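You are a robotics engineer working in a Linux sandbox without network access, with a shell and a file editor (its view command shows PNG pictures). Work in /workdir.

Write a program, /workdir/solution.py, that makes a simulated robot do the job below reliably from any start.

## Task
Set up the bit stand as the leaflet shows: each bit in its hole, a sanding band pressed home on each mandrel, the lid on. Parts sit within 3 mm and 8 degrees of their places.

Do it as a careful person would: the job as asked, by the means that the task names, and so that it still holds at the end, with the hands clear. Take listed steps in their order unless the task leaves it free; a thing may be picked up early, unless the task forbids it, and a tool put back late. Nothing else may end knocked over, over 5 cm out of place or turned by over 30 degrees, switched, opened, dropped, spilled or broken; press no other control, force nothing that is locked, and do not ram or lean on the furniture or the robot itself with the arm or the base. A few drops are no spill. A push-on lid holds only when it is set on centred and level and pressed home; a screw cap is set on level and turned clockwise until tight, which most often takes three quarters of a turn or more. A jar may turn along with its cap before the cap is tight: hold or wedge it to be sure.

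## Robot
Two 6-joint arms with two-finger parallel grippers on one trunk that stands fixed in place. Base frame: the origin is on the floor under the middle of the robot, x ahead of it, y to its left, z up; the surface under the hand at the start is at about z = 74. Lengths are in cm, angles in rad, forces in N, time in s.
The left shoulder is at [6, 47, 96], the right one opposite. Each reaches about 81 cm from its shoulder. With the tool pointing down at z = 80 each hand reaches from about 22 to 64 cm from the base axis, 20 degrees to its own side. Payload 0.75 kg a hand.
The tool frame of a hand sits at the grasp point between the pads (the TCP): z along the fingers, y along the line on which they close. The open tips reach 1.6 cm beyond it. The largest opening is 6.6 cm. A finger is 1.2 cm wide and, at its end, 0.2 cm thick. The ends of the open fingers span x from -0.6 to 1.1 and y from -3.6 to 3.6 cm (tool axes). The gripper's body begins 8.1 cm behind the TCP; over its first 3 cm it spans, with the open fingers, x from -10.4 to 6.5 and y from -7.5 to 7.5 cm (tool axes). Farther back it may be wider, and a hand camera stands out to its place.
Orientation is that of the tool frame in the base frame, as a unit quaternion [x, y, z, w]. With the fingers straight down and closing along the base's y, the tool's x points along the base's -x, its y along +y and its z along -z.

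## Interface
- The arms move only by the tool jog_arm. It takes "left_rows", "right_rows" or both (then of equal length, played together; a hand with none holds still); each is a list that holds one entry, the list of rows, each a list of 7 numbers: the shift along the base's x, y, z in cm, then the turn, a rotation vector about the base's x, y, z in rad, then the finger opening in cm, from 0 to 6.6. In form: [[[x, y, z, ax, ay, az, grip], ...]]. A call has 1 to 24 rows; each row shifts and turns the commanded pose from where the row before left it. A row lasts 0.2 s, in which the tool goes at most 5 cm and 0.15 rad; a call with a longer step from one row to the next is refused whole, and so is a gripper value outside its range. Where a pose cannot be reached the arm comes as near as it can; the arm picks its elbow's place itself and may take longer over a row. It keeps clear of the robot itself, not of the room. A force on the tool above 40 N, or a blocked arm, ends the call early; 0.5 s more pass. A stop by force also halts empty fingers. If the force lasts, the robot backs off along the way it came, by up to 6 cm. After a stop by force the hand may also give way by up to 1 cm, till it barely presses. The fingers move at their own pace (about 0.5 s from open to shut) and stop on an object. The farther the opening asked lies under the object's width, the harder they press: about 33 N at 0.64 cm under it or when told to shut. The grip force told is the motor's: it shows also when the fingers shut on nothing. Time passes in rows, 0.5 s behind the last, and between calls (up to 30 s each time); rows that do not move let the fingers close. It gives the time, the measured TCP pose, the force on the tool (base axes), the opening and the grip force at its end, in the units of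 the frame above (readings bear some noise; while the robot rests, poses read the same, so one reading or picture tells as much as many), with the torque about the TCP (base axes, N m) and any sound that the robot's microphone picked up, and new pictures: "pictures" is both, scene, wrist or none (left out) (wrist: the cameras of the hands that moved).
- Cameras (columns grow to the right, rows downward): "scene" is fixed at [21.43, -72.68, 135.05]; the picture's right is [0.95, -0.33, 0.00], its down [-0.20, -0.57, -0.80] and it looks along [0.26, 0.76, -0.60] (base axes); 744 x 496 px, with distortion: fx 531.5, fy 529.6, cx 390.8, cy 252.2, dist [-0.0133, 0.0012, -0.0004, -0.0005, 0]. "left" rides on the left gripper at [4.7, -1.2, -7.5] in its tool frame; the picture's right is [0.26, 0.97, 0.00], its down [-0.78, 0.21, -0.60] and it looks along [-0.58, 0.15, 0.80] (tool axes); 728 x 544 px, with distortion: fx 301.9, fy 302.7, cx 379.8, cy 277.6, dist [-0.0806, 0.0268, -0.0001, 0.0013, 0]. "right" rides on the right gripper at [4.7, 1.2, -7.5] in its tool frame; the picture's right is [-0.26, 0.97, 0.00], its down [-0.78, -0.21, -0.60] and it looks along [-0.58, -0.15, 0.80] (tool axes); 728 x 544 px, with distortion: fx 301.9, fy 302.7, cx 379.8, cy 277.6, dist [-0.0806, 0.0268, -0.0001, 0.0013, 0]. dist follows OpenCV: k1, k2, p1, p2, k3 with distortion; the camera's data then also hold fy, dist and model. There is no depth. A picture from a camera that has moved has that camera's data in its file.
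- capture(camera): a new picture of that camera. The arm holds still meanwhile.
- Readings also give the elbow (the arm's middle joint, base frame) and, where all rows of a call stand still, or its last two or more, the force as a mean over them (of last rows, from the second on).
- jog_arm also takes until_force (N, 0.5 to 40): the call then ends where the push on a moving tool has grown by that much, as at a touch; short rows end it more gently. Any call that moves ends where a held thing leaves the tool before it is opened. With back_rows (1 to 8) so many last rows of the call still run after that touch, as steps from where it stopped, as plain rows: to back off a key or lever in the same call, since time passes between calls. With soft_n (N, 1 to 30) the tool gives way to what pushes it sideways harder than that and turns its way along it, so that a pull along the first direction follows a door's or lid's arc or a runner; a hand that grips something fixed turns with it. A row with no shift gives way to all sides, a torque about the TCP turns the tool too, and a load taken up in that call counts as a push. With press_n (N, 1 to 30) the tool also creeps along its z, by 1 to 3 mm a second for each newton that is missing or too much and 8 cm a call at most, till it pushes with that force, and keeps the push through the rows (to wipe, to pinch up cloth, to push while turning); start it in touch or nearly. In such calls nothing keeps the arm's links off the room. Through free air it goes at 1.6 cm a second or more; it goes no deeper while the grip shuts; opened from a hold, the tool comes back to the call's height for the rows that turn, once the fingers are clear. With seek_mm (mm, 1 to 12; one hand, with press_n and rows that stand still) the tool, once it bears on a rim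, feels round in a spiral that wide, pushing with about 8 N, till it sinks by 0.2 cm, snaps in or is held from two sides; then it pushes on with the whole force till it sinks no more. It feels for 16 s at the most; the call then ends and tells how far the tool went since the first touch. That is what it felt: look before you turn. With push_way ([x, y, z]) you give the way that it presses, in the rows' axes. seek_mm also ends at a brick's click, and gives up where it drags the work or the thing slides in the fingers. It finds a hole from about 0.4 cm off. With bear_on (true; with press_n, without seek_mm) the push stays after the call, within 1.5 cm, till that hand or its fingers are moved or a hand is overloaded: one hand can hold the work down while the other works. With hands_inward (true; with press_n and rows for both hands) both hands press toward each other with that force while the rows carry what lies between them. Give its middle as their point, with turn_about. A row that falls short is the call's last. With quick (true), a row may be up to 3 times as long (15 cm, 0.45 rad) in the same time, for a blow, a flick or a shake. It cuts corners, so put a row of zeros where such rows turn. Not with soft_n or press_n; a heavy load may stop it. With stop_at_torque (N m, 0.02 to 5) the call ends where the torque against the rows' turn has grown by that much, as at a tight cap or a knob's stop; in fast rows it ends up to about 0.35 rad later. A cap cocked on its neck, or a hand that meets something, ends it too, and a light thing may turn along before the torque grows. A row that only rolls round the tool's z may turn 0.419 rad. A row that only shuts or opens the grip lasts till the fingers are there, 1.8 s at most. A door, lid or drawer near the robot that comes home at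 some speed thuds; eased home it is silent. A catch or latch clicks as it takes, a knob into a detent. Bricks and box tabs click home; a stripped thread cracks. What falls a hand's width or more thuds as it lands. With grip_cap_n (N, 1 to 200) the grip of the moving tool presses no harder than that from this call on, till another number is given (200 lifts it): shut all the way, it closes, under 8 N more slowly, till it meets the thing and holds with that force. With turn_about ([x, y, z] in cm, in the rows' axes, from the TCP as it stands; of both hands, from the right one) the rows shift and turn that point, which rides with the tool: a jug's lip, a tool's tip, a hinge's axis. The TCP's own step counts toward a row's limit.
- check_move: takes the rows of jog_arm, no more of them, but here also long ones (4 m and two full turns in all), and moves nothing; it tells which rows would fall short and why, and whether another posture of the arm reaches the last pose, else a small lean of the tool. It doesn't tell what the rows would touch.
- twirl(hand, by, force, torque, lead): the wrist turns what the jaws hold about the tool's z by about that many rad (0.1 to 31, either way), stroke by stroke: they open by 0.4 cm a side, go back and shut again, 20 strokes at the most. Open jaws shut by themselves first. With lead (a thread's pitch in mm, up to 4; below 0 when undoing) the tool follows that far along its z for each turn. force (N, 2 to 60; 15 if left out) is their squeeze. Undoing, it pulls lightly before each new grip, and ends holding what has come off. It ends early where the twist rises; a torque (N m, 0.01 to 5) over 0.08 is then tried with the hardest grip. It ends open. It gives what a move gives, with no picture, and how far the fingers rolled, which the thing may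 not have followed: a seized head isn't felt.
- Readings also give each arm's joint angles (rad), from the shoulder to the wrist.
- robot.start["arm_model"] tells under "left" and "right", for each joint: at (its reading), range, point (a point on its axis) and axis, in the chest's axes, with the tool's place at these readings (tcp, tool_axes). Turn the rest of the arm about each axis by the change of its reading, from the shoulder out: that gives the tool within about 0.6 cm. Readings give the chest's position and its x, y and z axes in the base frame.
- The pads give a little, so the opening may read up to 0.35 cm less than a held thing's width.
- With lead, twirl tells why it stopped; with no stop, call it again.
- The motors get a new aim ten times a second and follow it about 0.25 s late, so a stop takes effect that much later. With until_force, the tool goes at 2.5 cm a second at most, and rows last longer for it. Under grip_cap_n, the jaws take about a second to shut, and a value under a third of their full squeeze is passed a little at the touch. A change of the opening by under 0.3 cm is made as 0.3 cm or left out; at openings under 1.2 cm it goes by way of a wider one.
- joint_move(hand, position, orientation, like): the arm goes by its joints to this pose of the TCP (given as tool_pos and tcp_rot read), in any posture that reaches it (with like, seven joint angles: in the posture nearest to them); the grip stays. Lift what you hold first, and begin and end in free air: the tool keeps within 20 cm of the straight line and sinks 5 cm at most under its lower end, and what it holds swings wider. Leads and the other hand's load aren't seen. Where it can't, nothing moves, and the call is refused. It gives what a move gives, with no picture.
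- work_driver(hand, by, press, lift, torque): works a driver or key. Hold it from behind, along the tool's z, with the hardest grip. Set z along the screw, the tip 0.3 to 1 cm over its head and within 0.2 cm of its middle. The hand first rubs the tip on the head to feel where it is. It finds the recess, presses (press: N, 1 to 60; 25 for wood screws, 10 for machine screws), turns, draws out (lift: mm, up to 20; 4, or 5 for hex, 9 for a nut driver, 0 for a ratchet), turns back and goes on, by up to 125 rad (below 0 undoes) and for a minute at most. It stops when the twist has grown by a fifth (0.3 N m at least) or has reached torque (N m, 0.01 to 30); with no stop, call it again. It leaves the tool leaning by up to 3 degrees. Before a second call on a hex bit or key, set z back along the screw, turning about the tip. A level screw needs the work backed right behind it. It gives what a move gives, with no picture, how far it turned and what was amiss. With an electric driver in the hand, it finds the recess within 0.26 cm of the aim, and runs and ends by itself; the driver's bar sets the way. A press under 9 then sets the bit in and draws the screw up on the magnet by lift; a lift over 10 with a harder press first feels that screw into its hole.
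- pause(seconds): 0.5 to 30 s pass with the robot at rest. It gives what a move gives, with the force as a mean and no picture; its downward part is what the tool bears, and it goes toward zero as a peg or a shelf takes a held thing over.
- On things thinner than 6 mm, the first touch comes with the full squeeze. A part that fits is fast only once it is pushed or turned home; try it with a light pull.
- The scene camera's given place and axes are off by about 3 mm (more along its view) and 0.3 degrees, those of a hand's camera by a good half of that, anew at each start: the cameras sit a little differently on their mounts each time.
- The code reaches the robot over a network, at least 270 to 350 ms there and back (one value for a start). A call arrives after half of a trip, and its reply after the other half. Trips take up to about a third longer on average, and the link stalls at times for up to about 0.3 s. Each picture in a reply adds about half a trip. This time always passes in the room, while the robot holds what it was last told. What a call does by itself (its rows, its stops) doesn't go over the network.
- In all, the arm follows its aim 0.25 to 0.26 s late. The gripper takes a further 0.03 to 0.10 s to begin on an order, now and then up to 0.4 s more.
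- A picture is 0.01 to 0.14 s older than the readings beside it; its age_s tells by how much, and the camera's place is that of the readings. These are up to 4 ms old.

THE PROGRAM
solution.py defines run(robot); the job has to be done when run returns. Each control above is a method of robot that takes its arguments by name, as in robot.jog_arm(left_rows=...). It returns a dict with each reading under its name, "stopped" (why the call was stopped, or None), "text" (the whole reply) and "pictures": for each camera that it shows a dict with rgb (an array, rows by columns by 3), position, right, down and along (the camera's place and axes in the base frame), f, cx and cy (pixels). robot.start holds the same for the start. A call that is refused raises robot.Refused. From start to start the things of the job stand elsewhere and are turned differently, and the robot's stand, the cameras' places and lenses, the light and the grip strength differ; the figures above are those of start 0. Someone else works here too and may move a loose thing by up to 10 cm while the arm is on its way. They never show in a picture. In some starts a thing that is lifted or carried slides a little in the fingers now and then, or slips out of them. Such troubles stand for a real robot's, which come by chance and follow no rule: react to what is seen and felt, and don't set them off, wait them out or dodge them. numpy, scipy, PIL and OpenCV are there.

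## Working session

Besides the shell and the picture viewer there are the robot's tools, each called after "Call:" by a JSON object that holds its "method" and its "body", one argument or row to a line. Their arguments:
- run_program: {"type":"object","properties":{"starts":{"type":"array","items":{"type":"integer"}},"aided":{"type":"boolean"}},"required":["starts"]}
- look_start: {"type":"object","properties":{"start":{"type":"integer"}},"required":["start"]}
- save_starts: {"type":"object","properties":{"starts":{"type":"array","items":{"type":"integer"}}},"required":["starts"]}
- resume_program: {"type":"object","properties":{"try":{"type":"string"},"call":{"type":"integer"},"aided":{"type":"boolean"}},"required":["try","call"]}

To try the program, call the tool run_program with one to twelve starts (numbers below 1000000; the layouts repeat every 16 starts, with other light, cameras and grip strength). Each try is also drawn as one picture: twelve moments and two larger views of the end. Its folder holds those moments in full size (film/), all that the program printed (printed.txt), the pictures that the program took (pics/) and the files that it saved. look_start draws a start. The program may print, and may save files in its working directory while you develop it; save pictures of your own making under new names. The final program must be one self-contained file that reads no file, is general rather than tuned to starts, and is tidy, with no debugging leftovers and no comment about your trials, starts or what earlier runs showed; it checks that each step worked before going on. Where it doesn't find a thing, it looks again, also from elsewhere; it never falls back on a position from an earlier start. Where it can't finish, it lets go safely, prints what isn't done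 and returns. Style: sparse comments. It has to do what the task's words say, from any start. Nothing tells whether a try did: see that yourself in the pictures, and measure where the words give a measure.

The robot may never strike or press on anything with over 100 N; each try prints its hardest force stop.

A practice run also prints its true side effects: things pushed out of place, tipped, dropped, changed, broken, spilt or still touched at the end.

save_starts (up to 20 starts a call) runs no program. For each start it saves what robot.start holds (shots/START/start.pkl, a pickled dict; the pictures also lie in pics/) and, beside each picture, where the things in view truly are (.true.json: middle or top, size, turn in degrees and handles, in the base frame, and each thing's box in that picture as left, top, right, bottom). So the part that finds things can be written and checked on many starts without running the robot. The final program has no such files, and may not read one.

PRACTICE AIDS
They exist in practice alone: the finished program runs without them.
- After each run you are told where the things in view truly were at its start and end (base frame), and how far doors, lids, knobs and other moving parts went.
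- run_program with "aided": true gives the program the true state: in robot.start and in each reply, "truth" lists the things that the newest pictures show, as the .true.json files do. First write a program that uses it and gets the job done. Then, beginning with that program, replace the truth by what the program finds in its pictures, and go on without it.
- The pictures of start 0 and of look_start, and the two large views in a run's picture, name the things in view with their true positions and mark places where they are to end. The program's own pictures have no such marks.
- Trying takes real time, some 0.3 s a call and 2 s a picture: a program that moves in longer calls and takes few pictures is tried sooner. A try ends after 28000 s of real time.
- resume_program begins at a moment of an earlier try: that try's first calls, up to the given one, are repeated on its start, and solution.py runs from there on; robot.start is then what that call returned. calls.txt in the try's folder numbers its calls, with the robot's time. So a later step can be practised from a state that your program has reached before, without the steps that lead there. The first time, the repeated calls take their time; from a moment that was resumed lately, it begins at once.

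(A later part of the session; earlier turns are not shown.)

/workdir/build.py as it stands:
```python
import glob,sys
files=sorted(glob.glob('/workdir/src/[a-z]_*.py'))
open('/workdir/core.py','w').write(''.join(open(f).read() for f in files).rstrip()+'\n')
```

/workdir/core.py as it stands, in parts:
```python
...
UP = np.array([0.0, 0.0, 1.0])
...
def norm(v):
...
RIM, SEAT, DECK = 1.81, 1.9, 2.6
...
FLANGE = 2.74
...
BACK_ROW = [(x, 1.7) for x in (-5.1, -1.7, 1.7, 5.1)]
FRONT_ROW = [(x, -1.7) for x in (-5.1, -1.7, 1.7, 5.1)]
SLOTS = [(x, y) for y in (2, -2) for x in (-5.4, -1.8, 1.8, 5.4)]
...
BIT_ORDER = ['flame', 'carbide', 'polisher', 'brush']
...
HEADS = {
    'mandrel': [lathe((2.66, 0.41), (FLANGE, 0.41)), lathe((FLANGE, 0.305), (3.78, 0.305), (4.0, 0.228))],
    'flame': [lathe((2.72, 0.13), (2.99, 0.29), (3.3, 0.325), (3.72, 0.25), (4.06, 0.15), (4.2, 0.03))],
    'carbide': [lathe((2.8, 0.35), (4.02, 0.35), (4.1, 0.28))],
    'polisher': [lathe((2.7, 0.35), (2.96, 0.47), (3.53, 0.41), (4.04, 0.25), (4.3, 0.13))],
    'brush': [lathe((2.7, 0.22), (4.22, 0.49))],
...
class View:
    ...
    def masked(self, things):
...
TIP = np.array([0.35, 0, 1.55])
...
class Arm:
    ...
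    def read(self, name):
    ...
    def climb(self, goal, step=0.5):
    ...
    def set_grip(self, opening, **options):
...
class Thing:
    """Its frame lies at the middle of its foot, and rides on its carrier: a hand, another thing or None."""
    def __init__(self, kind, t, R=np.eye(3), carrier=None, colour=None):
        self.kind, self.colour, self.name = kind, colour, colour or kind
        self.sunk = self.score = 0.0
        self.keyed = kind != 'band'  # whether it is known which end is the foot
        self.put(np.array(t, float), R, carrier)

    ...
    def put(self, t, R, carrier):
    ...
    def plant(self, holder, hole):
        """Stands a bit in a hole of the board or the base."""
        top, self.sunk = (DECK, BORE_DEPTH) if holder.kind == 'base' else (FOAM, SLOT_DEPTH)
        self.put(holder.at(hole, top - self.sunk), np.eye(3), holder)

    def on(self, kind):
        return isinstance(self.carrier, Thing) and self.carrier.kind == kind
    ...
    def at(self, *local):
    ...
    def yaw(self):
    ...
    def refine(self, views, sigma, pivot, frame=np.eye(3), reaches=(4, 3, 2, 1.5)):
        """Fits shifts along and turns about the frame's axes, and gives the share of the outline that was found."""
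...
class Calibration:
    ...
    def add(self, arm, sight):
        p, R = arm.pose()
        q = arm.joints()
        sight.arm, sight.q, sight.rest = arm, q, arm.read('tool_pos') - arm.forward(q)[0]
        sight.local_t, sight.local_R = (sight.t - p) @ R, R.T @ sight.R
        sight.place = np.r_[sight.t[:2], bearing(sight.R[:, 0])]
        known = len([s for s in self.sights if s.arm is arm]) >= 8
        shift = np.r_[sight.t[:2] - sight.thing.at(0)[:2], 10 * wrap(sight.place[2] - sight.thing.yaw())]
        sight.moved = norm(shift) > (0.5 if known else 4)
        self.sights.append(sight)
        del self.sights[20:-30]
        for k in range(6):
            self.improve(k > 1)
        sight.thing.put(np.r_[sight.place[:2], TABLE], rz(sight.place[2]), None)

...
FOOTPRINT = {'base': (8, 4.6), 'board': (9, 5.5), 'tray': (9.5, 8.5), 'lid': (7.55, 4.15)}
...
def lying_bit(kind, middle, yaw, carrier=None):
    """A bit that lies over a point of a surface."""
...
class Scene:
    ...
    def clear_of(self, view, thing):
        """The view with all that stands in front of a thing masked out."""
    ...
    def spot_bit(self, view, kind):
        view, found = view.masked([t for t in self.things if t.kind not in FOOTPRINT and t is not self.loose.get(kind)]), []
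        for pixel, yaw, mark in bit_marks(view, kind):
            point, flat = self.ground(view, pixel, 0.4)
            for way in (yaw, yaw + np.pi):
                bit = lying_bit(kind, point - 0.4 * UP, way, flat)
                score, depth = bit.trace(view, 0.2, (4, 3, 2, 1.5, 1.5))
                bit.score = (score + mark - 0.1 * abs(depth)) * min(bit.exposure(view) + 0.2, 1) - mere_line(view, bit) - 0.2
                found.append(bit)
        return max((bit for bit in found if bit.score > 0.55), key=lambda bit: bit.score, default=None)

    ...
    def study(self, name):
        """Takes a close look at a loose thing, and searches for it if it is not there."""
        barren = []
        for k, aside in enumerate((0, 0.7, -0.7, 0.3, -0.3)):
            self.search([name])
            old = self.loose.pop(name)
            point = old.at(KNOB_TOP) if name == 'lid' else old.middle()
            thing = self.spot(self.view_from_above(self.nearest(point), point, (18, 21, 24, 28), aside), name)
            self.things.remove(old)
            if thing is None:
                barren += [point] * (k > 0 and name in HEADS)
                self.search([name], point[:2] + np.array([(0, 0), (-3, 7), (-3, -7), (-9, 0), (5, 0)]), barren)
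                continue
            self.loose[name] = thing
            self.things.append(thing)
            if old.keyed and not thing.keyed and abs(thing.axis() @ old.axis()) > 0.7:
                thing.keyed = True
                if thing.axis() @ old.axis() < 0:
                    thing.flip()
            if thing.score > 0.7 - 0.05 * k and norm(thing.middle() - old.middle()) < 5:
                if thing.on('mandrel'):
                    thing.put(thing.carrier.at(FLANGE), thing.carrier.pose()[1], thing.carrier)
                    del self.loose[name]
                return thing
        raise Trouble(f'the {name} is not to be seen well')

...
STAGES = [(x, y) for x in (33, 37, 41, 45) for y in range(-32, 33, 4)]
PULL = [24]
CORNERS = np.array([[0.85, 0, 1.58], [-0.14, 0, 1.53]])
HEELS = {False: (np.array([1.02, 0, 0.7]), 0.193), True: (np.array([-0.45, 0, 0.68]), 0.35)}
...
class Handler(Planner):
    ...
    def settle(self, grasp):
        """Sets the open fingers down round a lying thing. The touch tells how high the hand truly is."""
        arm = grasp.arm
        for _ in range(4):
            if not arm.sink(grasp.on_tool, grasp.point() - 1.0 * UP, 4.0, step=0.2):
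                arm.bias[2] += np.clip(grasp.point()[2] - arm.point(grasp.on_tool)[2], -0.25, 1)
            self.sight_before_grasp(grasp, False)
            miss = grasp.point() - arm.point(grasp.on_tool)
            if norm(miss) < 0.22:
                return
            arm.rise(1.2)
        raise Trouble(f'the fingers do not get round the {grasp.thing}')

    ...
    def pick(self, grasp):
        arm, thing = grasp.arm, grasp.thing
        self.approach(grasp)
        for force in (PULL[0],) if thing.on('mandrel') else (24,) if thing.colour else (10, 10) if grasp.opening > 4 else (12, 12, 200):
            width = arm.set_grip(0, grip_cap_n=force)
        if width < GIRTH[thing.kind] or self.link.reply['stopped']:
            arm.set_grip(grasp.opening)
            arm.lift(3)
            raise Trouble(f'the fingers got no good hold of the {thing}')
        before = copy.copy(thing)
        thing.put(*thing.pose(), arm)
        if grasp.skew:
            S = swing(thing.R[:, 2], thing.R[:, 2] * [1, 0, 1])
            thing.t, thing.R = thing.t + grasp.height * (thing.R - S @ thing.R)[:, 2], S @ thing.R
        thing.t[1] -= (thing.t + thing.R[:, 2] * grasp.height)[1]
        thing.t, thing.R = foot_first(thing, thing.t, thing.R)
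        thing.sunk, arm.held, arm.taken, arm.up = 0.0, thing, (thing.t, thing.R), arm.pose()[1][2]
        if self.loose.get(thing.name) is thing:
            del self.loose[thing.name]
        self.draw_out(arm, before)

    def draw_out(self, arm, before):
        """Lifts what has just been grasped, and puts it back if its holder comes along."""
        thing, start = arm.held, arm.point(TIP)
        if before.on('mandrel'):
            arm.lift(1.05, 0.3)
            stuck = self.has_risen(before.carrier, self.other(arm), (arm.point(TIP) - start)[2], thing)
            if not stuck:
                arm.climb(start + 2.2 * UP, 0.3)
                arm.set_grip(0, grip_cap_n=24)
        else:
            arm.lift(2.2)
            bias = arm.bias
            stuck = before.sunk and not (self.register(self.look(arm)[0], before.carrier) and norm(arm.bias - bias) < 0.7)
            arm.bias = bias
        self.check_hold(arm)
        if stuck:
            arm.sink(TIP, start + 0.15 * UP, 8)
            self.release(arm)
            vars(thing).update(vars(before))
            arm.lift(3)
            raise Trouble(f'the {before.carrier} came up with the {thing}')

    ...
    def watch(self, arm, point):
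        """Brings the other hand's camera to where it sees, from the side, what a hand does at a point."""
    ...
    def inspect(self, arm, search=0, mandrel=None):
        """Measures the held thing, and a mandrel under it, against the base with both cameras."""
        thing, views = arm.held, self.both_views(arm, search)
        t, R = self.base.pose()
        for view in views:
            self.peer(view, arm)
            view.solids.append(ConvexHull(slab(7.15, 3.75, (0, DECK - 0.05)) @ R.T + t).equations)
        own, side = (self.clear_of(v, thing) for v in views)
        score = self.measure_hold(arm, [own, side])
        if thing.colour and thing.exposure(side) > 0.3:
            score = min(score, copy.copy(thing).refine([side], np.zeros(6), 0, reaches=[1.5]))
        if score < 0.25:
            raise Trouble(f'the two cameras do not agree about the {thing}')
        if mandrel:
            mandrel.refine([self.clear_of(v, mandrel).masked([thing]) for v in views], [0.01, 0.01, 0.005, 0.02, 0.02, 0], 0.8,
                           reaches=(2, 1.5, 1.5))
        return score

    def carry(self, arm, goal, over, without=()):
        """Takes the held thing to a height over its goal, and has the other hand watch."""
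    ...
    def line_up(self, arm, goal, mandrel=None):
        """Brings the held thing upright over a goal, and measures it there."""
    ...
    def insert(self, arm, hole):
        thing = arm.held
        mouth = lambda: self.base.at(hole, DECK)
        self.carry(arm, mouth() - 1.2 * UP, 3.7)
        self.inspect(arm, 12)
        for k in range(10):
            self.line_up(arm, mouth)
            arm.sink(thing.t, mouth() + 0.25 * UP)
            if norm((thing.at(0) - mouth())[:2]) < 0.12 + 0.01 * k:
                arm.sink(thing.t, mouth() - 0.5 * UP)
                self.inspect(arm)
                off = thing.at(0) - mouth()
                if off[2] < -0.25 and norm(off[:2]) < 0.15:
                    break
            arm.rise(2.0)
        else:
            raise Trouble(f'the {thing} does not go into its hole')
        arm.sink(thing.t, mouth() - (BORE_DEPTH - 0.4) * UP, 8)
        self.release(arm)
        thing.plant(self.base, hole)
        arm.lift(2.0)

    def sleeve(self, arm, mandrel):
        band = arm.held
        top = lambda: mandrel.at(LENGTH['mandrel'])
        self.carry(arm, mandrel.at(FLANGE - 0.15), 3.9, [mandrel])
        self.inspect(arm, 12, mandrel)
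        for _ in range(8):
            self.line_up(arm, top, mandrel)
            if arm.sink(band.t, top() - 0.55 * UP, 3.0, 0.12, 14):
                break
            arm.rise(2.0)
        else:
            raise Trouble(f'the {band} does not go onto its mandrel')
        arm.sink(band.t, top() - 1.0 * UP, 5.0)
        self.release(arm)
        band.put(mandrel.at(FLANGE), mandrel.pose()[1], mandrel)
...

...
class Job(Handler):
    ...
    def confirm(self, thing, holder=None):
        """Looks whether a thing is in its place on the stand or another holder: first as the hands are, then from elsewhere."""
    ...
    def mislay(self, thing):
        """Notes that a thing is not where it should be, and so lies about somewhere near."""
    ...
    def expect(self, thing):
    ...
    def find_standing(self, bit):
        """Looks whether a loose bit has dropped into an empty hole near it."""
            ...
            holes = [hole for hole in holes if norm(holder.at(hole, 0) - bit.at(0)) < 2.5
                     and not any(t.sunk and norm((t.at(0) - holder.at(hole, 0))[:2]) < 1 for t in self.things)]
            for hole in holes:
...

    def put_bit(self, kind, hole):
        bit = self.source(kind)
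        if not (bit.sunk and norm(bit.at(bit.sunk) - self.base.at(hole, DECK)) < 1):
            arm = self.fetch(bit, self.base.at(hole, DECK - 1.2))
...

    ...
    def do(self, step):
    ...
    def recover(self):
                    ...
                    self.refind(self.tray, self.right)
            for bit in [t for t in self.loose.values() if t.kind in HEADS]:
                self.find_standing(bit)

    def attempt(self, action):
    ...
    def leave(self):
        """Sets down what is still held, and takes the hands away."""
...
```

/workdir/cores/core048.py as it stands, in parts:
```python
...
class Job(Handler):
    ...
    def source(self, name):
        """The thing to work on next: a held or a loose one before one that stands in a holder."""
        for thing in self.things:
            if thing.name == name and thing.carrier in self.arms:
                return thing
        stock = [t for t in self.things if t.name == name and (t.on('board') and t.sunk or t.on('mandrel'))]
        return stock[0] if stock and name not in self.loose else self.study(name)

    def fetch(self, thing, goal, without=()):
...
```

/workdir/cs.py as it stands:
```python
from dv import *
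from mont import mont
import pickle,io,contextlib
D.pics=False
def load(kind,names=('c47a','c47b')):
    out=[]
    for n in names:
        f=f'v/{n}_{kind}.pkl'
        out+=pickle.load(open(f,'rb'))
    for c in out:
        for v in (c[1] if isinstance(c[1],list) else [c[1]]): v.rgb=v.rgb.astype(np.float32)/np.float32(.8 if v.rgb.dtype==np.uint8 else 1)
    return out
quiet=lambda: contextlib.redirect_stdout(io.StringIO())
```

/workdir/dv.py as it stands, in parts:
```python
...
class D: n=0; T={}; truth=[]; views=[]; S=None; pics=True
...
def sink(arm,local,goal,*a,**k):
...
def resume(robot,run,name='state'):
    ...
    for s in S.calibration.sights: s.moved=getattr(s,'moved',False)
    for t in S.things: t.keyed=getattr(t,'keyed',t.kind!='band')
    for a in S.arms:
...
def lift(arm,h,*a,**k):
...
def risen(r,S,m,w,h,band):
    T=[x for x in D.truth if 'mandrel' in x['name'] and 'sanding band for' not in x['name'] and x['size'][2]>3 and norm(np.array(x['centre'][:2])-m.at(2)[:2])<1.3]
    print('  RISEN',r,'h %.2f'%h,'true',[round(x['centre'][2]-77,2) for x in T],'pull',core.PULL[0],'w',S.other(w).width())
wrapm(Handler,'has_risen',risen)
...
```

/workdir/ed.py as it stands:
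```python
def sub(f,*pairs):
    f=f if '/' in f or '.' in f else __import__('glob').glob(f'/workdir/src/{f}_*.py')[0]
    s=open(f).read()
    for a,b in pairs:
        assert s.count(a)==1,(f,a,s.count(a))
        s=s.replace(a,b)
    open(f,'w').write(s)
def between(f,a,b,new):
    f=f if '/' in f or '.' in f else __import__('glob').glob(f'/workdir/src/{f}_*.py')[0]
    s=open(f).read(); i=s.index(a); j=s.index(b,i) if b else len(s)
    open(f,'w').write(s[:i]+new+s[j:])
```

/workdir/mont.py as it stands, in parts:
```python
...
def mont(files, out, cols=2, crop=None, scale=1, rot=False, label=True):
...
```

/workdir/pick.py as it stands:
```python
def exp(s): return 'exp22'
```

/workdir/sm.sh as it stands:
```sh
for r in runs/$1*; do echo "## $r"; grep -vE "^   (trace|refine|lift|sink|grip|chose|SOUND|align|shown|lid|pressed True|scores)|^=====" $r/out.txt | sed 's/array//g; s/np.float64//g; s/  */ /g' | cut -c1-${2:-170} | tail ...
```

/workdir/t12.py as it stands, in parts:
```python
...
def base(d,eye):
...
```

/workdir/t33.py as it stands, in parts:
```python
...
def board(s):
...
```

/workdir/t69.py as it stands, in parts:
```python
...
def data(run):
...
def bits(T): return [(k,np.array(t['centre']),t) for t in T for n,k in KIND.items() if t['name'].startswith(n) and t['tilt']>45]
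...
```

```bash
cd /workdir; for r in runs/049*; do echo "## $r"; grep -E "RISEN|trouble|GONE|Trying|Error|SOUND|grasp " $r/out.txt | sed 's/np.float64//g; s/  */ /g; s/RISEN //; s/ grasp //' | cut -c1-90 | tr '\n' '|' | cut -c1-1500; echo; done
```

```text
## runs/049_start11
Trying again: the yellow band is not where it was.|left tilt 0.92| False h 0.90 true [0.0] pull 5 w 0.76|left tilt 0.84| False h 0.99 true [0.0] pull 24 w 0.73|left tilt 0.84| True h 0.98 true [0.7] pull 5 w 0.76|trouble the mandrel came up with the yellow band|left tilt 0.84|trouble the yellow band is not where it was|left tilt 0.84|trouble the yellow band is not where it was|left tilt 0.92|trouble the yellow band is not where it was|left tilt 0.76|trouble the fingers got no good hold of the yellow band|left tilt 0.84|trouble the yellow band is not where it was|left tilt 0.84|trouble the fingers got no good hold of the yellow band|left tilt 0.84|trouble the fingers got no good hold of the yellow band|left tilt 0.84|trouble the yellow band is not where it was|left tilt 0.84|trouble the yellow band is not where it was|left tilt 0.84|trouble the fingers got no good hold of the yellow band|left tilt 0.84|trouble the yellow band is not where it was|left tilt 0.92|trouble the fingers got no good hold of the yellow band|left tilt 0.84|trouble the fingers got no good hold of the yellow band|left tilt 0.84|trouble the fingers got no good hold of the yellow band|left tilt 0.84|trouble the fingers got no good hold of the yellow band|left tilt 0.84|trouble the yellow band is not where it was|left tilt 0.76|trouble the yellow band is not where it was|left tilt 0.84|trouble the yellow band is not where it was|left tilt 0.84|trouble the fingers got no good hold of the yellow band|left tilt

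## runs/049_start12
right tilt 0.76| False h 1.01 true [0.0] pull 5 w 0.81|left tilt 0.76| False h 1.01 true [0.0] pull 24 w 0.71|left tilt 0.76|trouble the pink band is not where it was|right tilt 0.76| False h 1.06 true [0.0] pull 24 w 0.71|right tilt 0.76| False h 0.92 true [0.0] pull 5 w 0.81|left tilt 0.84| False h 1.15 true [0.0] pull 24 w 0.74|left tilt 0.76|trouble the pink band is not where it was|left tilt 0.84| False h 0.80 true [0.0] pull 24 w 0.71|right tilt 0.76| False h 1.19 true [0.0] pull 5 w 0.78|right tilt 0.68|trouble the pink band is not where it was|left tilt 0.76| False h 0.86 true [0.0] pull 5 w 0.78|right tilt 0.68| False h 1.08 true [0.0] pull 24 w 0.71|

## runs/049_start13
right tilt 0.76|trouble the pink band is not where it was|right tilt 0.76|trouble the pink band is not where it was|right tilt 0.76|trouble the pink band is not where it was|right tilt 0.76| False h 1.13 true [0.0] pull 24 w 0.74|right tilt 0.68| False h 0.87 true [0.0] pull 5 w 0.78|right tilt 0.84|trouble the pink band is not where it was|right tilt 0.76| False h 1.20 true [0.0] pull 5 w 0.78|right tilt 0.76| False h 0.96 true [0.0] pull 24 w 0.7|right tilt 0.84| False h 0.88 true [0.0] pull 5 w 0.78|right tilt 0.76| False h 1.05 true [0.0] pull 24 w 0.7|right tilt 0.76|trouble the pink band is not where it was|right tilt 0.68| False h 1.01 true [0.0] pull 24 w 0.7|

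## runs/049_start5
right tilt 0.76|trouble the pink band is not where it was|right tilt 0.76|trouble the pink band is not where it was|left tilt 0.76|trouble the pink band is not where it was|right tilt 0.76|trouble the pink band is not where it was|right tilt 0.84| False h 0.82 true [0.0] pull 5 w 0.75|right tilt 0.84| False h 1.00 true [0.0] pull 24 w 0.73|right tilt 0.76| False h 0.91 true [0.0] pull 5 w 0.77|right tilt 0.76| False h 0.96 true [0.0] pull 24 w 0.74|right tilt 0.84| False h 0.91 true [0.0] pull 5 w 0.75|left tilt 0.76| False h 0.97 true [0.0] pull 24 w 0.73|right tilt 0.84| False h 0.96 true [0.0] pull 5 w 0.75|left tilt 0.76| False h 0.94 true [0.0] pull 24 w 0.73|

## runs/049_start8
left tilt 0.84| False h 0.92 true [0.0] pull 5 w 0.78|Trying again: the brown band does not go onto its mandrel.|left tilt 0.76|trouble the brown band is not where it was|left tilt 0.84| False h 0.83 true [0.0] pull 5 w 0.78|left tilt 0.76|trouble the brown band is not where it was|left tilt 0.84|trouble the brown band is not where it was|left tilt 0.76|trouble the brown band is not where it was|left tilt 0.76| False h 0.94 true [0.0] pull 5 w 0.8|left tilt 0.76|trouble the brown band is not where it was|left tilt 0.76| False h 0.84 true [0.0] pull 5 w 0.8|left tilt 0.84|trouble the brown band is not where it was|left tilt 0.84|trouble the brown band is not where it was|left tilt 0.76| False h 0.97 true [0.0] pull 24 w 0.72|

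## runs/049_start9
left tilt 0.76| False h 1.10 true [0.0] pull 5 w 0.74|left tilt 0.68| False h 1.07 true [0.0] pull 24 w 0.72|right tilt 0.84|trouble the yellow band is not where it was|left tilt 0.84| False h 0.96 true [0.0] pull 24 w 0.72|right tilt 0.76|trouble the yellow band is not where it was|right tilt 0.76| False h 1.06 true [0.0] pull 24 w 0.72|right tilt 0.68| False h 0.92 true [0.0] pull 5 w 0.79|right tilt 0.84| False h 0.91 true [0.0] pull 24 w 0.72|left tilt 0.68|trouble the yellow band is not where it was|right tilt 0.76| False h 0.82 true [0.0] pull 24 w 0.72|right tilt 0.76| False h 1.24 true [0.0] pull 5 w 0.77|left tilt 0.84| False h 0.84 true [0.0] pull 24 w 0.74| if len(link.robot.log)>D.cap: raise SystemError('call cap')|SystemError: call cap|
```

```bash
cd /workdir && grep -B7 -m3 "trouble the pink band is not" runs/049_start5/out.txt | cut -c1-150; echo; grep -B6 -A12 "RISEN True" runs/049_start11/out.txt | cut -c1-170; cat mont.py | head -20; for r in 5 8 13; do grep -B2 "trouble the .* band is not" runs/049_start$r/out.txt | grep align | sed 's/.*#//' | head -4 | while read n; do printf "runs/049_start$r/d%03d_align.jpg " $n; done; done > /tmp/l; cat /tmp/l
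```

```text
   refine mandrel 0.77 axis [ 0.04 -0.01  1.  ] t [1.68 1.69 1.  ]  #25
   sink True [-0.33 -0.68  0.13] push 2.6 calls 16
   sink True [-0.66 -1.15 -1.06] push 3.4 calls 3
   grip 1.84 {} 1.85 0.1
   lift 2.5 [ 0.72  1.67 25.89]
  grasp right tilt 0.76
   align pink band 0.00 [0. 0. 0.] #26
trouble the pink band is not where it was
  grasp right tilt 0.76
   align pink band 0.00 [0. 0. 0.] #27
trouble the pink band is not where it was
  grasp left tilt 0.76
   align pink band 0.00 [0. 0. 0.] #28
trouble the pink band is not where it was

   sink True [-0.35  0.38  0.36] push 0.0 calls 3
   grip 0 {'grip_cap_n': 5} 0.76 12.5
   lift 1.1 [-0.67 -0.08  9.76]
   refine mandrel 0.43 axis [ 0.01 -0.01  1.  ] t [-1.71  1.7   1.  ]  #62
   refine mandrel 0.70 axis [-0.  0.  1.] t [-1.71  1.7   1.54]  #63
   refine mandrel 0.45 axis [ 0.   -0.01  1.  ] t [-1.71  1.7   2.14]  #64
  RISEN True h 0.98 true [0.7] pull 5 w 0.76
   sink False [ 1.74  0.27 10.24] push 10.1 calls 21
   grip 1.86 {} 1.85 0.0
   lift 3.0 [ 2.65  0.54 31.48]
trouble the mandrel came up with the yellow band
   lift 4.0 [ 3.29 -0.43 38.2 ]
  grasp left tilt 0.84
   align yellow band 0.44 [ 2.06 -0.55  0.11] #65
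   sink True [ 0.18 -0.69 -0.51] push -0.3 calls 10
   align yellow band 0.22 [-1.8  -0.04  0.21] #66
trouble the yellow band is not where it was
   lift 4.0 [ 2.19  0.34 40.79]
  grasp left tilt 0.84
import cv2, numpy as np, sys
def mont(files, out, cols=2, crop=None, scale=1, rot=False, label=True):
    ims=[]
    for f in files:
        im=cv2.imread(f) if isinstance(f,str) else f
        if crop: im=im[crop[1]:crop[3],crop[0]:crop[2]]
        if rot: im=im[::-1,::-1]
        im=cv2.resize(im,None,fx=scale,fy=scale,interpolation=cv2.INTER_CUBIC if scale>=1 else cv2.INTER_AREA)
        if label and isinstance(f,str): cv2.putText(im,f.split('/')[-1][:-4],(3,14),0,0.45,(0,255,255),1)
        ims.append(im)
    h=max(i.shape[0] for i in ims); w=max(i.shape[1] for i in ims)
    rows=(len(ims)+cols-1)//cols
    M=np.zeros((rows*h,cols*w,3),np.uint8)
    for k,im in enumerate(ims):
        M[k//cols*h:k//cols*h+im.shape[0],k%cols*w:k%cols*w+im.shape[1]]=im
    cv2.imwrite(out,M)
runs/049_start5/d026_align.jpg runs/049_start5/d027_align.jpg runs/049_start5/d028_align.jpg runs/049_start5/d029_align.jpg runs/049_start8/d056_align.jpg runs/049_start8/d067_align.jpg runs/049_start8/d068_align.jpg runs/049_start8/d069_align.jpg runs/049_start13/d036_align.jpg runs/049_start13/d037_align.jpg runs/049_start13/d038_align.jpg runs/049_start13/d059_align.jpg 
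```

```bash
cd /workdir && python -c "
from mont import *
mont(open('/tmp/l').read().split()+['runs/049_start11/d%s.jpg'%n for n in ('062_mandrel','063_mandrel','065_align','066_align','067_align','068_align')],'v/a.png',6,scale=.7)"
```

```text
(no output)
```

View /workdir/v/a.png

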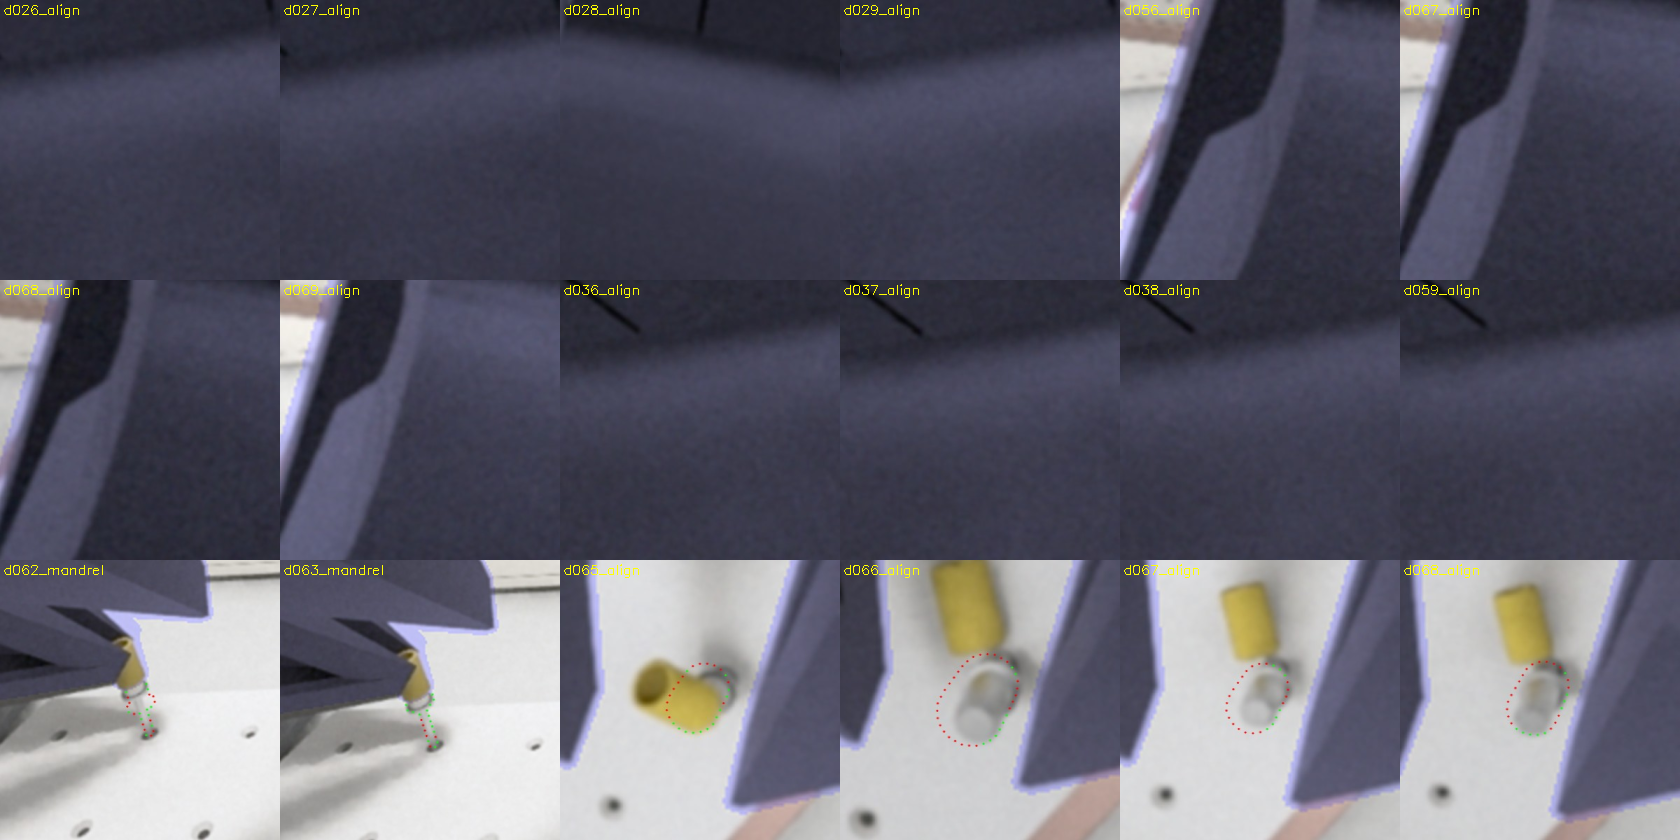

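```bash
cd /workdir && python - <<'E'
import pickle,numpy as np
L=pickle.load(open('runs/049_start5/log.pkl','rb'))
n=0
for k,(nm,kw,r,_) in enumerate(L):
    if kw.get('pictures') and k>200:
        print(k,[s for s in kw if 'rows' in s],r['left_tool_pos'],r['right_tool_pos']); n+=1
        if n>11: break
E
grep -B42 "does not go onto" runs/049_start8/out.txt | grep -v lift | cut -c1-190 | tail -22; for r in runs/049*; do grep -cE "sink False" $r/out.txt; done
```

```text
203 ['right_rows', 'left_rows'] [50.4, 10.36, 89.26] [49.36, 1.96, 82.12]
222 ['right_rows', 'left_rows'] [50.31, 10.45, 88.81] [49.58, 2.01, 81.5]
261 ['right_rows'] [38.67, 3.87, 87.31] [27.03, -32.29, 98.7]
263 ['left_rows'] [43.16, 4.82, 93.38] [27.03, -32.32, 98.65]
265 ['left_rows'] [39.42, 23.87, 96.73] [27.02, -32.33, 98.61]
267 ['right_rows'] [39.37, 23.91, 96.64] [46.48, -28.53, 93.83]
274 ['right_rows'] [38.7, 3.82, 87.44] [27.07, -32.43, 98.73]
277 ['left_rows'] [38.79, 2.0, 92.58] [27.05, -32.47, 98.65]
279 ['left_rows'] [41.69, 23.25, 92.52] [27.05, -32.47, 98.62]
281 ['right_rows'] [41.64, 23.28, 92.42] [47.44, -37.66, 92.42]
288 ['left_rows'] [27.42, 31.84, 98.92] [51.49, -5.19, 85.06]
290 ['left_rows'] [47.12, 4.82, 93.4] [51.47, -5.16, 85.02]
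   sink False [ 0.   -0.45  4.83] push 6.1 calls 32
   sink True [-2.13  1.36 -0.41] push 0.3 calls 13
   refine brown band 0.95 axis [-0.04  0.01  1.  ] t [0.14 0.   2.2 ] ('R', array([ 0.71, -0.02, -0.71]), 'w', 0.72, 'true', [([55.0, 11.7, 80.9], 178)]) #42
   refine mandrel 0.39 axis [ 0.02 -0.02  1.  ] t [-5.07  1.69  1.  ]  #43
   sink False [-0.78 -1.    4.87] push 6.6 calls 31
   sink True [-1.06  0.95 -0.9 ] push -1.5 calls 12
   refine brown band 0.94 axis [-0.02 -0.01  1.  ] t [ 0.13 -0.    2.19] ('R', array([ 0.72, -0.  , -0.7 ]), 'w', 0.72, 'true', [([55.0, 11.6, 80.8], 178)]) #44
   refine mandrel 0.48 axis [ 0.01 -0.03  1.  ] t [-5.07  1.68  1.  ]  #45
   sink False [-0.45  0.36  5.01] push 5.3 calls 32
   sink True [ 0.07  1.23 -0.4 ] push 1.7 calls 15
   refine brown band 0.94 axis [-0.02  0.01  1.  ] t [0.13 0.   2.19] ('R', array([ 0.72, -0.01, -0.69]), 'w', 0.72, 'true', [([55.1, 11.6, 80.9], 179)]) #46
   refine mandrel 0.39 axis [ 0.01 -0.04  1.  ] t [-5.07  1.68  1.  ]  #47
   sink False [-0.39  0.47  4.83] push 5.0 calls 28
   sink True [-2.61  0.52 -0.69] push 0.1 calls 14
   refine brown band 0.97 axis [-0.04  0.01  1.  ] t [ 0.13 -0.    2.18] ('R', array([ 0.72, -0.  , -0.69]), 'w', 0.72, 'true', [([54.9, 11.5, 80.8], 178)]) #48
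   refine mandrel 0.40 axis [ 0.01 -0.03  1.  ] t [-5.06  1.68  1.  ]  #49
   sink False [-0.23  0.75  5.21] push 4.9 calls 31
   sink True [-0.94  0.05  0.32] push 0.6 calls 15
   refine brown band 0.96 axis [-0.04  0.    1.  ] t [ 0.12 -0.01  2.18] ('R', array([ 0.74,  0.  , -0.68]), 'w', 0.7, 'true', [([55.0, 11.6, 80.9], 178)]) #50
   refine mandrel 0.76 axis [ 0.02 -0.01  1.  ] t [-5.07  1.7   1.  ]  #51
   sink False [0.34 0.09 5.19] push 5.2 calls 28
Trying again: the brown band does not go onto its mandrel.
5
3
7
2
9
8
```

```bash
cd /workdir && cat > e5.py <<'E'
from ed import *
sub('h',
('''        if thing.on('mandrel'):
            self.watch(arm, thing.carrier.at(FLANGE))
''',''),
('PULL = [24]\n',''),
("(PULL[0],) if thing.on('mandrel') else (24,)","(24,)"),
('''            arm.lift(1.05, 0.3)
''','''            self.watch(arm, before.carrier.at(FLANGE))
            arm.lift(1.05, 0.3)
'''),
('''                arm.climb(start + 2.2 * UP, 0.3)
                arm.set_grip(0, grip_cap_n=24)
''','''                arm.climb(start + 2.2 * UP, 0.3)
'''),
('arm.sink(TIP, start + 0.15 * UP, 8)','arm.sink(TIP, start + 0.15 * UP)'),
('''        if mandrel:
            mandrel.refine([self.clear_of(v, mandrel).masked([thing]) for v in views], [0.01, 0.01, 0.005, 0.02, 0.02, 0], 0.8,
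                           reaches=(2, 1.5, 1.5))
''','''        if mandrel:
            mandrel.plant(self.base, mandrel.hole)
            views = [self.clear_of(v, mandrel).masked([thing]) for v in views]
            if mandrel.refine(views, [0.01, 0.01, 0.005, 0.015, 0.015, 0], 0.8, reaches=(3, 2, 1.5, 1.5)) < 0.5:
                mandrel.plant(self.base, mandrel.hole)
'''),
('''        for _ in range(8):
            self.line_up(arm, top, mandrel)''','''        for _ in range(4):
            self.line_up(arm, top, mandrel)'''),
('''        for k in range(10):
            self.line_up(arm, mouth)''','''        for k in range(6):
            self.line_up(arm, mouth)'''),
)
sub('e',('''        self.put(holder.at(hole, top - self.sunk), np.eye(3), holder)
''','''        self.put(holder.at(hole, top - self.sunk), np.eye(3), holder)
        self.hole = hole
'''),
('''        self.sunk = self.score = 0.0
''','''        self.sunk, self.hole, self.score = 0.0, None, 0.0
'''))
sub('i',('''            for bit in [t for t in self.loose.values() if t.kind in HEADS]:
                self.find_standing(bit)
''','''            for thing in self.things:
                if thing.on('mandrel') and thing not in self.done.values() and not self.confirm(thing):
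                    self.mislay(thing)
                if thing.kind in HEADS and self.loose.get(thing.name) is thing:
                    self.find_standing(thing)
'''),
('''        if not (bit.sunk and norm(bit.at(bit.sunk) - self.base.at(hole, DECK)) < 1):''','''        if not (bit.on('base') and bit.sunk and bit.hole == hole):'''),
('''not any(t.sunk and norm((t.at(0) - holder.at(hole, 0))[:2]) < 1 for t in self.things)]''','''not any(t.sunk and t.carrier is holder and t.hole == hole for t in self.things)]'''),
)
sub('dv.py',(",'pull',core.PULL[0]",""),("    for t in S.things: t.keyed=","    for t in S.things: t.hole=getattr(t,'hole',None) or (t.sunk and min(BACK_ROW+FRONT_ROW+SLOTS,key=lambda h:norm(t.t[:2]-h)))\n    for t in S.things: t.keyed="))
E
python e5.py; python build.py; grep -E "^dropped|^fail" runs/048_start{1,3}/out.txt | cut -c1-120; python - <<'E'
from t69 import *
for run in ('048_start1','048_start3'):
    S,V=data(run); print(pickle.load(open(f'runs/{run}/dropped.pkl','rb'))[-1],S.base.at(0),S.base.yaw(),S.board.at(0)); allb={tuple(c):(k,c,t) for v,T in V for k,c,t in bits(T)}
    print([(k,list(map(float,c)),t['tilt'],t['yaw']) for k,c,t in allb.values()])
E
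```

```text
runs/048_start1/out.txt:dropped mandrel [42. 20. 78.] thud
runs/048_start1/out.txt:dropped flame [36. -4. 78.] None
runs/048_start1/out.txt:fail carbide Trouble('the carbide is not where it was')
runs/048_start1/out.txt:dropped polisher [36. 14. 78.] None
runs/048_start1/out.txt:dropped brush [36. 20. 78.] None
runs/048_start1/out.txt:dropped mandrel [36.  2. 78.] None
runs/048_start1/out.txt:dropped mandrel [45.23  3.21 79.  ] None
runs/048_start1/out.txt:dropped mandrel [54.17 32.46 80.  ] None
runs/048_start3/out.txt:dropped mandrel [36. 14. 78.] thud
runs/048_start3/out.txt:dropped flame [36. 26. 78.] None
runs/048_start3/out.txt:dropped carbide [42.  8. 78.] None
runs/048_start3/out.txt:dropped polisher [36. -4. 78.] None
runs/048_start3/out.txt:dropped brush [36.  2. 78.] None
runs/048_start3/out.txt:dropped mandrel [36.  8. 78.] None
runs/048_start3/out.txt:dropped mandrel [44.91  5.41 79.  ] None
runs/048_start3/out.txt:dropped mandrel [50.91  5.28 79.  ] thud
346 [45.3   3.23 74.  ] 2.0796572926691255 [49.63 31.94 74.  ]
[('flame', [34.3, -3.3, 74.2], 87, 48.0), ('polisher', [37.5, 7.7, 74.5], 96, -170.0), ('brush', [36.1, 19.4, 74.3], 85, -8.0), ('mandrel', [39.1, -1.3, 74.4], 95, 12.0), ('mandrel', [40.1, 11.3, 74.4], 95, 54.0), ('mandrel', [57.8, 36.2, 74.4], 95, 97.0), ('mandrel', [42.8, 8.9, 77.0], 95, -179.0)]
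372 [50.91  5.28 74.  ] -1.5920464127722036 [50.89 26.71 74.  ]
[('flame', [36.5, 26.2, 74.2], 87, -94.0), ('carbide', [36.8, 11.9, 74.3], 90, 71.0), ('polisher', [32.1, 3.5, 74.5], 96, -157.0), ('brush', [33.8, 5.4, 74.3], 85, -155.0), ('mandrel', [34.6, 12.3, 74.4], 95, 12.0), ('mandrel', [33.0, 8.8, 74.4], 95, -77.0), ('mandrel', [38.1, 7.4, 74.4], 95, -82.0), ('mandrel', [45.8, 6.1, 74.4], 95, -167.0)]
```

```bash
cd /workdir && cat > exp23.py <<'E'
from dv import *
import os
B={1:[('flame',[34.3,-3.3,74.2],48,(36,-4)),('polisher',[37.5,7.7,74.5],-170,(36,14)),('brush',[36.1,19.4,74.3],-8,(36,20)),('mandrel',[39.1,-1.3,74.4],12,(36,2)),('mandrel',[42.8,8.9,77],-179,(45.2,3.2)),('mandrel',[57.8,36.2,74.4],97,(54,32.5)),('mandrel',[40.1,11.3,74.4],54,(42,20))],
3:[('flame',[36.5,26.2,74.2],-94,(36,26)),('polisher',[32.1,3.5,74.5],-157,(36,-4)),('brush',[33.8,5.4,74.3],-155,(36,2)),('carbide',[36.8,11.9,74.3],71,(42,8)),('mandrel',[34.6,12.3,74.4],12,(36,14)),('mandrel',[33,8.8,74.4],-77,(36,8)),('mandrel',[38.1,7.4,74.4],-82,(44.9,5.4)),('mandrel',[45.8,6.1,74.4],-167,(50.9,5.3))]}
def run(robot):
    n=int(os.getcwd().split('start')[-1]); D.cap=2600
    S,_=resume(robot,f'048_start{n}','dropped'); L=[]
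    for k,c,yaw,drop in B[n]:
        t=lying_bit(k,np.r_[c[:2],c[2]-.4],0); t.name='x'; t.kind='band'; t.colour='brown'; t.put(np.r_[c[:2],c[2]-.9],np.eye(3),None); S.things.append(t); L.append(t)
    holes=iter(BACK_ROW)
    for t,(k,c,yaw,drop) in zip(L,B[n]):
        S.things.remove(t); b=Thing(k,np.r_[drop,74.]); S.things.append(b); S.mislay(b)
        step=(k,next(holes)) if k=='mandrel' else (k,FRONT_ROW[BIT_ORDER.index(k)])
        print('=====',k,c,'call',len(robot.log))
        try: S.attempt(lambda:S.do(step)); S.expect(S.done[step]); print('RESULT ok')
        except Trouble as e:
            print('RESULT failed',e); S.leave()
            if k in S.loose: S.things.remove(S.loose.pop(k))
E
echo "def exp(s): return 'exp23'" > pick.py
```

```text
(no output)
```

Call:
{"method": "resume_program", "body": {
  "try": "048_start1",
  "call": 346,
  "aided": true
}}

```text
start 1: the program ran to its end; ended at 6601 s after 1663 calls; force stops 0; side effects: none; picture: runs/050_start1/film.png
truly, at the start (base frame, cm): bit stand base middle [45.7, 3.4, 75.3], turned 119.0 degrees; ceramic flame bit middle [52.6, 30.5, 77.1], turned -84.0 degrees; carbide barrel bit middle [47.8, 37.2, 77.0], turned -84.0 degrees; silicone polisher bit middle [48.9, 26.5, 77.2], turned -84.0 degrees; nylon brush bit middle [52.1, 34.1, 77.1], turned -84.0 degrees; band mandrel middle [48.2, 33.6, 77.0], turned -84.0 degrees; band mandrel middle [48.6, 30.1, 77.0], turned -84.0 degrees; band mandrel middle [51.8, 37.6, 77.0], turned -84.0 degrees; band mandrel middle [53.0, 26.9, 77.0], turned -84.0 degrees; bit stand lid middle [53.6, -24.8, 77.7], turned 75.0 degrees; brown sanding band middle [57.4, -7.3, 74.4], turned 48.0 degrees; yellow sanding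 band middle [45.9, -9.4, 74.4], turned 26.0 degrees; pink sanding band middle [33.9, -7.6, 74.4], turned -2.0 degrees; blue sanding band middle [30.9, -34.2, 74.4], turned -70.0 degrees; band board middle [51.0, -21.8, 74.6], turned -90.0 degrees; bit board middle [50.4, 32.1, 75.2], turned -84.0 degrees
truly, at the end (base frame, cm): bit stand base middle [45.7, 3.4, 75.3], turned 119.0 degrees; ceramic flame bit middle [33.2, -1.4, 74.2], turned 15.0 degrees; carbide barrel bit middle [47.6, 37.3, 77.0], turned -85.0 degrees; silicone polisher bit middle [37.5, 7.7, 74.5], turned -170.0 degrees; nylon brush bit middle [44.8, 8.7, 77.1], turned -25.0 degrees; band mandrel middle [39.1, -1.3, 74.4], turned 12.0 degrees; band mandrel middle [40.1, 11.3, 74.4], turned 54.0 degrees; band mandrel middle [57.8, 36.2, 74.4], turned 97.0 degrees; band mandrel middle [42.8, 8.9, 77.0], turned -179.0 degrees; bit stand lid middle [53.6, -24.8, 77.7], turned 75.0 degrees; brown sanding band middle [57.4, -7.3, 74.4], turned 48.0 degrees; yellow sanding band middle [45.9, -9.4, 74.4], turned 26.0 degrees; pink sanding band middle [33.9, -7.6, 74.4], turned -2.0 degrees; blue sanding band middle [30.9, -34.2, 74.4], turned -70.0 degrees; bit board middle [50.1, 32.1, 75.2], turned -84.0 degrees; band board middle [51.0, -21.8, 74.6], turned -90.0 degrees
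```

```bash
cd /workdir; grep -E "=====|RESULT|Trying|chose|grip|SOUND|STOP|Error" runs/050_start1/out.txt | sed 's/Trying again: //; s/  */ /g' | cut -c1-110 | uniq -c | head -70
```

```text
      1 ===== flame [34.3, -3.3, 74.2] call 1
      1  chose flame left staged tilt 0.42 open 1.9 at [39.29 -3.56 74.12] call 3
      1 the flame is not where it was.
      1  chose flame right staged tilt 0.54 open 1.9 at [35.13 -5.2 74.12] call 24
      1  grip 0 {'grip_cap_n': 12} 0.52 13.2
      1  grip 0 {'grip_cap_n': 12} 0.52 12.8
      1  grip 0 {'grip_cap_n': 200} 0.48 31.2
      1  grip 1.6 {} 1.48 0.1
      7 the flame is not to be seen well.
      1 RESULT failed the flame is not to be seen well
      1 ===== polisher [37.5, 7.7, 74.5] call 238
      4 not to be seen: polisher.
      1  chose polisher left staged tilt 0.84 open 1.4 at [37.85 5.57 74.78] call 608
      1 the polisher is not where it was.
      3 not to be seen: polisher.
      1 RESULT failed not to be seen: polisher
      1 ===== brush [36.1, 19.4, 74.3] call 843
      1  chose brush left direct tilt 0.60 open 1.9 at [35.76 21.4 74.12] call 845
      1  grip 0 {'grip_cap_n': 12} 0.8 22.6
      1  grip 0 {'grip_cap_n': 12} 0.8 22.3
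      1  grip 0 {'grip_cap_n': 200} 0.8 21.7
      1  grip 1.9000000000000001 {} 1.88 0.0
      1 RESULT ok
      1 ===== mandrel [39.1, -1.3, 74.4] call 928
      8 the mandrel is not to be seen well.
      1 RESULT failed the mandrel is not to be seen well
      1 ===== mandrel [42.8, 8.9, 77] call 1123
      4 the mandrel is not to be seen well.
      1  STOP stopped in row 15 (right hand): the arm was blocked (hand on something outside); the commanded pose is n
      1 the right arm was stopped on its way: stopped in row 15 (right hand): the arm was blocked (hand on something o
      3 the mandrel is not to be seen well.
      1 RESULT failed the mandrel is not to be seen well
      1 ===== mandrel [57.8, 36.2, 74.4] call 1282
      8 the mandrel is not to be seen well.
      1 RESULT failed the mandrel is not to be seen well
      1 ===== mandrel [40.1, 11.3, 74.4] call 1485
      1 the mandrel is not to be seen well.
      1  chose mandrel left direct tilt 0.90 open 1.9 at [32.72 -3.66 74.67] call 1515
      1 the mandrel is not where it was.
      6 the mandrel is not to be seen well.
      1 RESULT failed the mandrel is not to be seen well
```

```bash
cd /workdir && cat > e6.py <<'E'
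from ed import *
sub('g',("if t.kind not in FOOTPRINT and t is not self.loose.get(kind)]), []","if t.kind not in FOOTPRINT and (t.sunk or t.kind != kind)]), []"))
E
python e6.py; python build.py; python - <<'E'
import pickle,numpy as np
from scipy.spatial.transform import Rotation as Ro
np.set_printoptions(precision=2,suppress=True)
L=pickle.load(open('runs/050_start1/log.pkl','rb'))
for k,(nm,kw,r,_) in enumerate(L):
    if r.get('stopped'):
        print(k,r['stopped'])
        for j in (k-2,k-1,k,k+1):
            q=L[j][2]; print(j,list(L[j][1]),q['left_tool_pos'],q['right_tool_pos'],Ro.from_quat(q['right_tcp_rot']).as_matrix()[:,2],Ro.from_quat(q['right_tcp_rot']).as_matrix()[:,0],q['right_joint angles'],q['right_contact_force'],q['right_elbow'])
        R=np.array(kw['right_rows'][0]); print(np.cumsum(R[:,:3],0)[::2]+L[k-1][2]['right_tool_pos'])
E
```

```text
1212 stopped in row 15 (right hand): the arm was blocked (hand on something outside); the commanded pose is now the measured one
1210 ['right_rows'] [40.61, 42.16, 97.77] [48.85, -39.92, 90.1] [ 0.02  0.05 -1.  ] [-0.99 -0.13 -0.02] [0.143, 0.34, 0.0, 1.649, 0.047, 1.131, -0.009] [-0.1, 0.8, 2.4] [21.5, -44.82, 122.3]
1211 ['pictures', 'right_rows'] [40.61, 42.16, 97.76] [48.83, -39.93, 90.05] [ 0.01  0.04 -1.  ] [-0.99 -0.13 -0.02] [0.143, 0.342, 0.0, 1.651, 0.047, 1.131, -0.009] [1.0, 0.1, 2.7] [21.5, -44.82, 122.3]
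1212 ['right_rows'] [40.62, 42.15, 97.75] [48.0, -52.19, 87.18] [ 0.07 -0.08 -0.99] [-0.79  0.61 -0.11] [-0.087, 0.321, 0.0, 1.794, -0.093, 0.951, 0.623] [-5.3, 0.3, -0.6] [21.11, -48.28, 122.61]
1213 ['left_rows'] [42.55, 10.17, 99.85] [48.16, -52.22, 87.29] [ 0.07 -0.08 -0.99] [-0.79  0.61 -0.11] [-0.089, 0.323, 0.0, 1.789, -0.091, 0.953, 0.62] [-2.5, 0.1, 0.0] [21.11, -48.28, 122.61]
[[ 48.83 -39.93  90.05]
 [ 48.93 -40.89  90.05]
 [ 49.1  -43.66  89.77]
 [ 49.02 -47.31  89.36]
 [ 48.56 -51.3   88.86]
 [ 47.75 -55.04  88.35]
 [ 46.82 -58.02  87.89]
 [ 46.07 -59.96  87.54]
 [ 46.07 -59.96  86.23]]
```

```bash
cd /workdir && python - <<'E'
import pickle,numpy as np,cv2
from mont import *
L=pickle.load(open('runs/050_start1/log.pkl','rb'))
P=[(k,r['right_tool_pos'],r['pictures']['right']['rgb']) for k,(nm,kw,r,_) in enumerate(L) if 'right' in r.get('pictures',{})]
P.sort(key=lambda p:p[1][1]); print([(p[0],p[1]) for p in P[:3]])
mont([np.ascontiguousarray(p[2][::-1,::-1,::-1]) for p in P[:1]]+[cv2.imread('start0/pics/000_scene.png')],'v/a.png',2)
E
```

```text
[(682, [52.78, -48.49, 95.29]), (513, [56.04, -47.29, 91.6]), (805, [37.22, -46.66, 91.48])]
```

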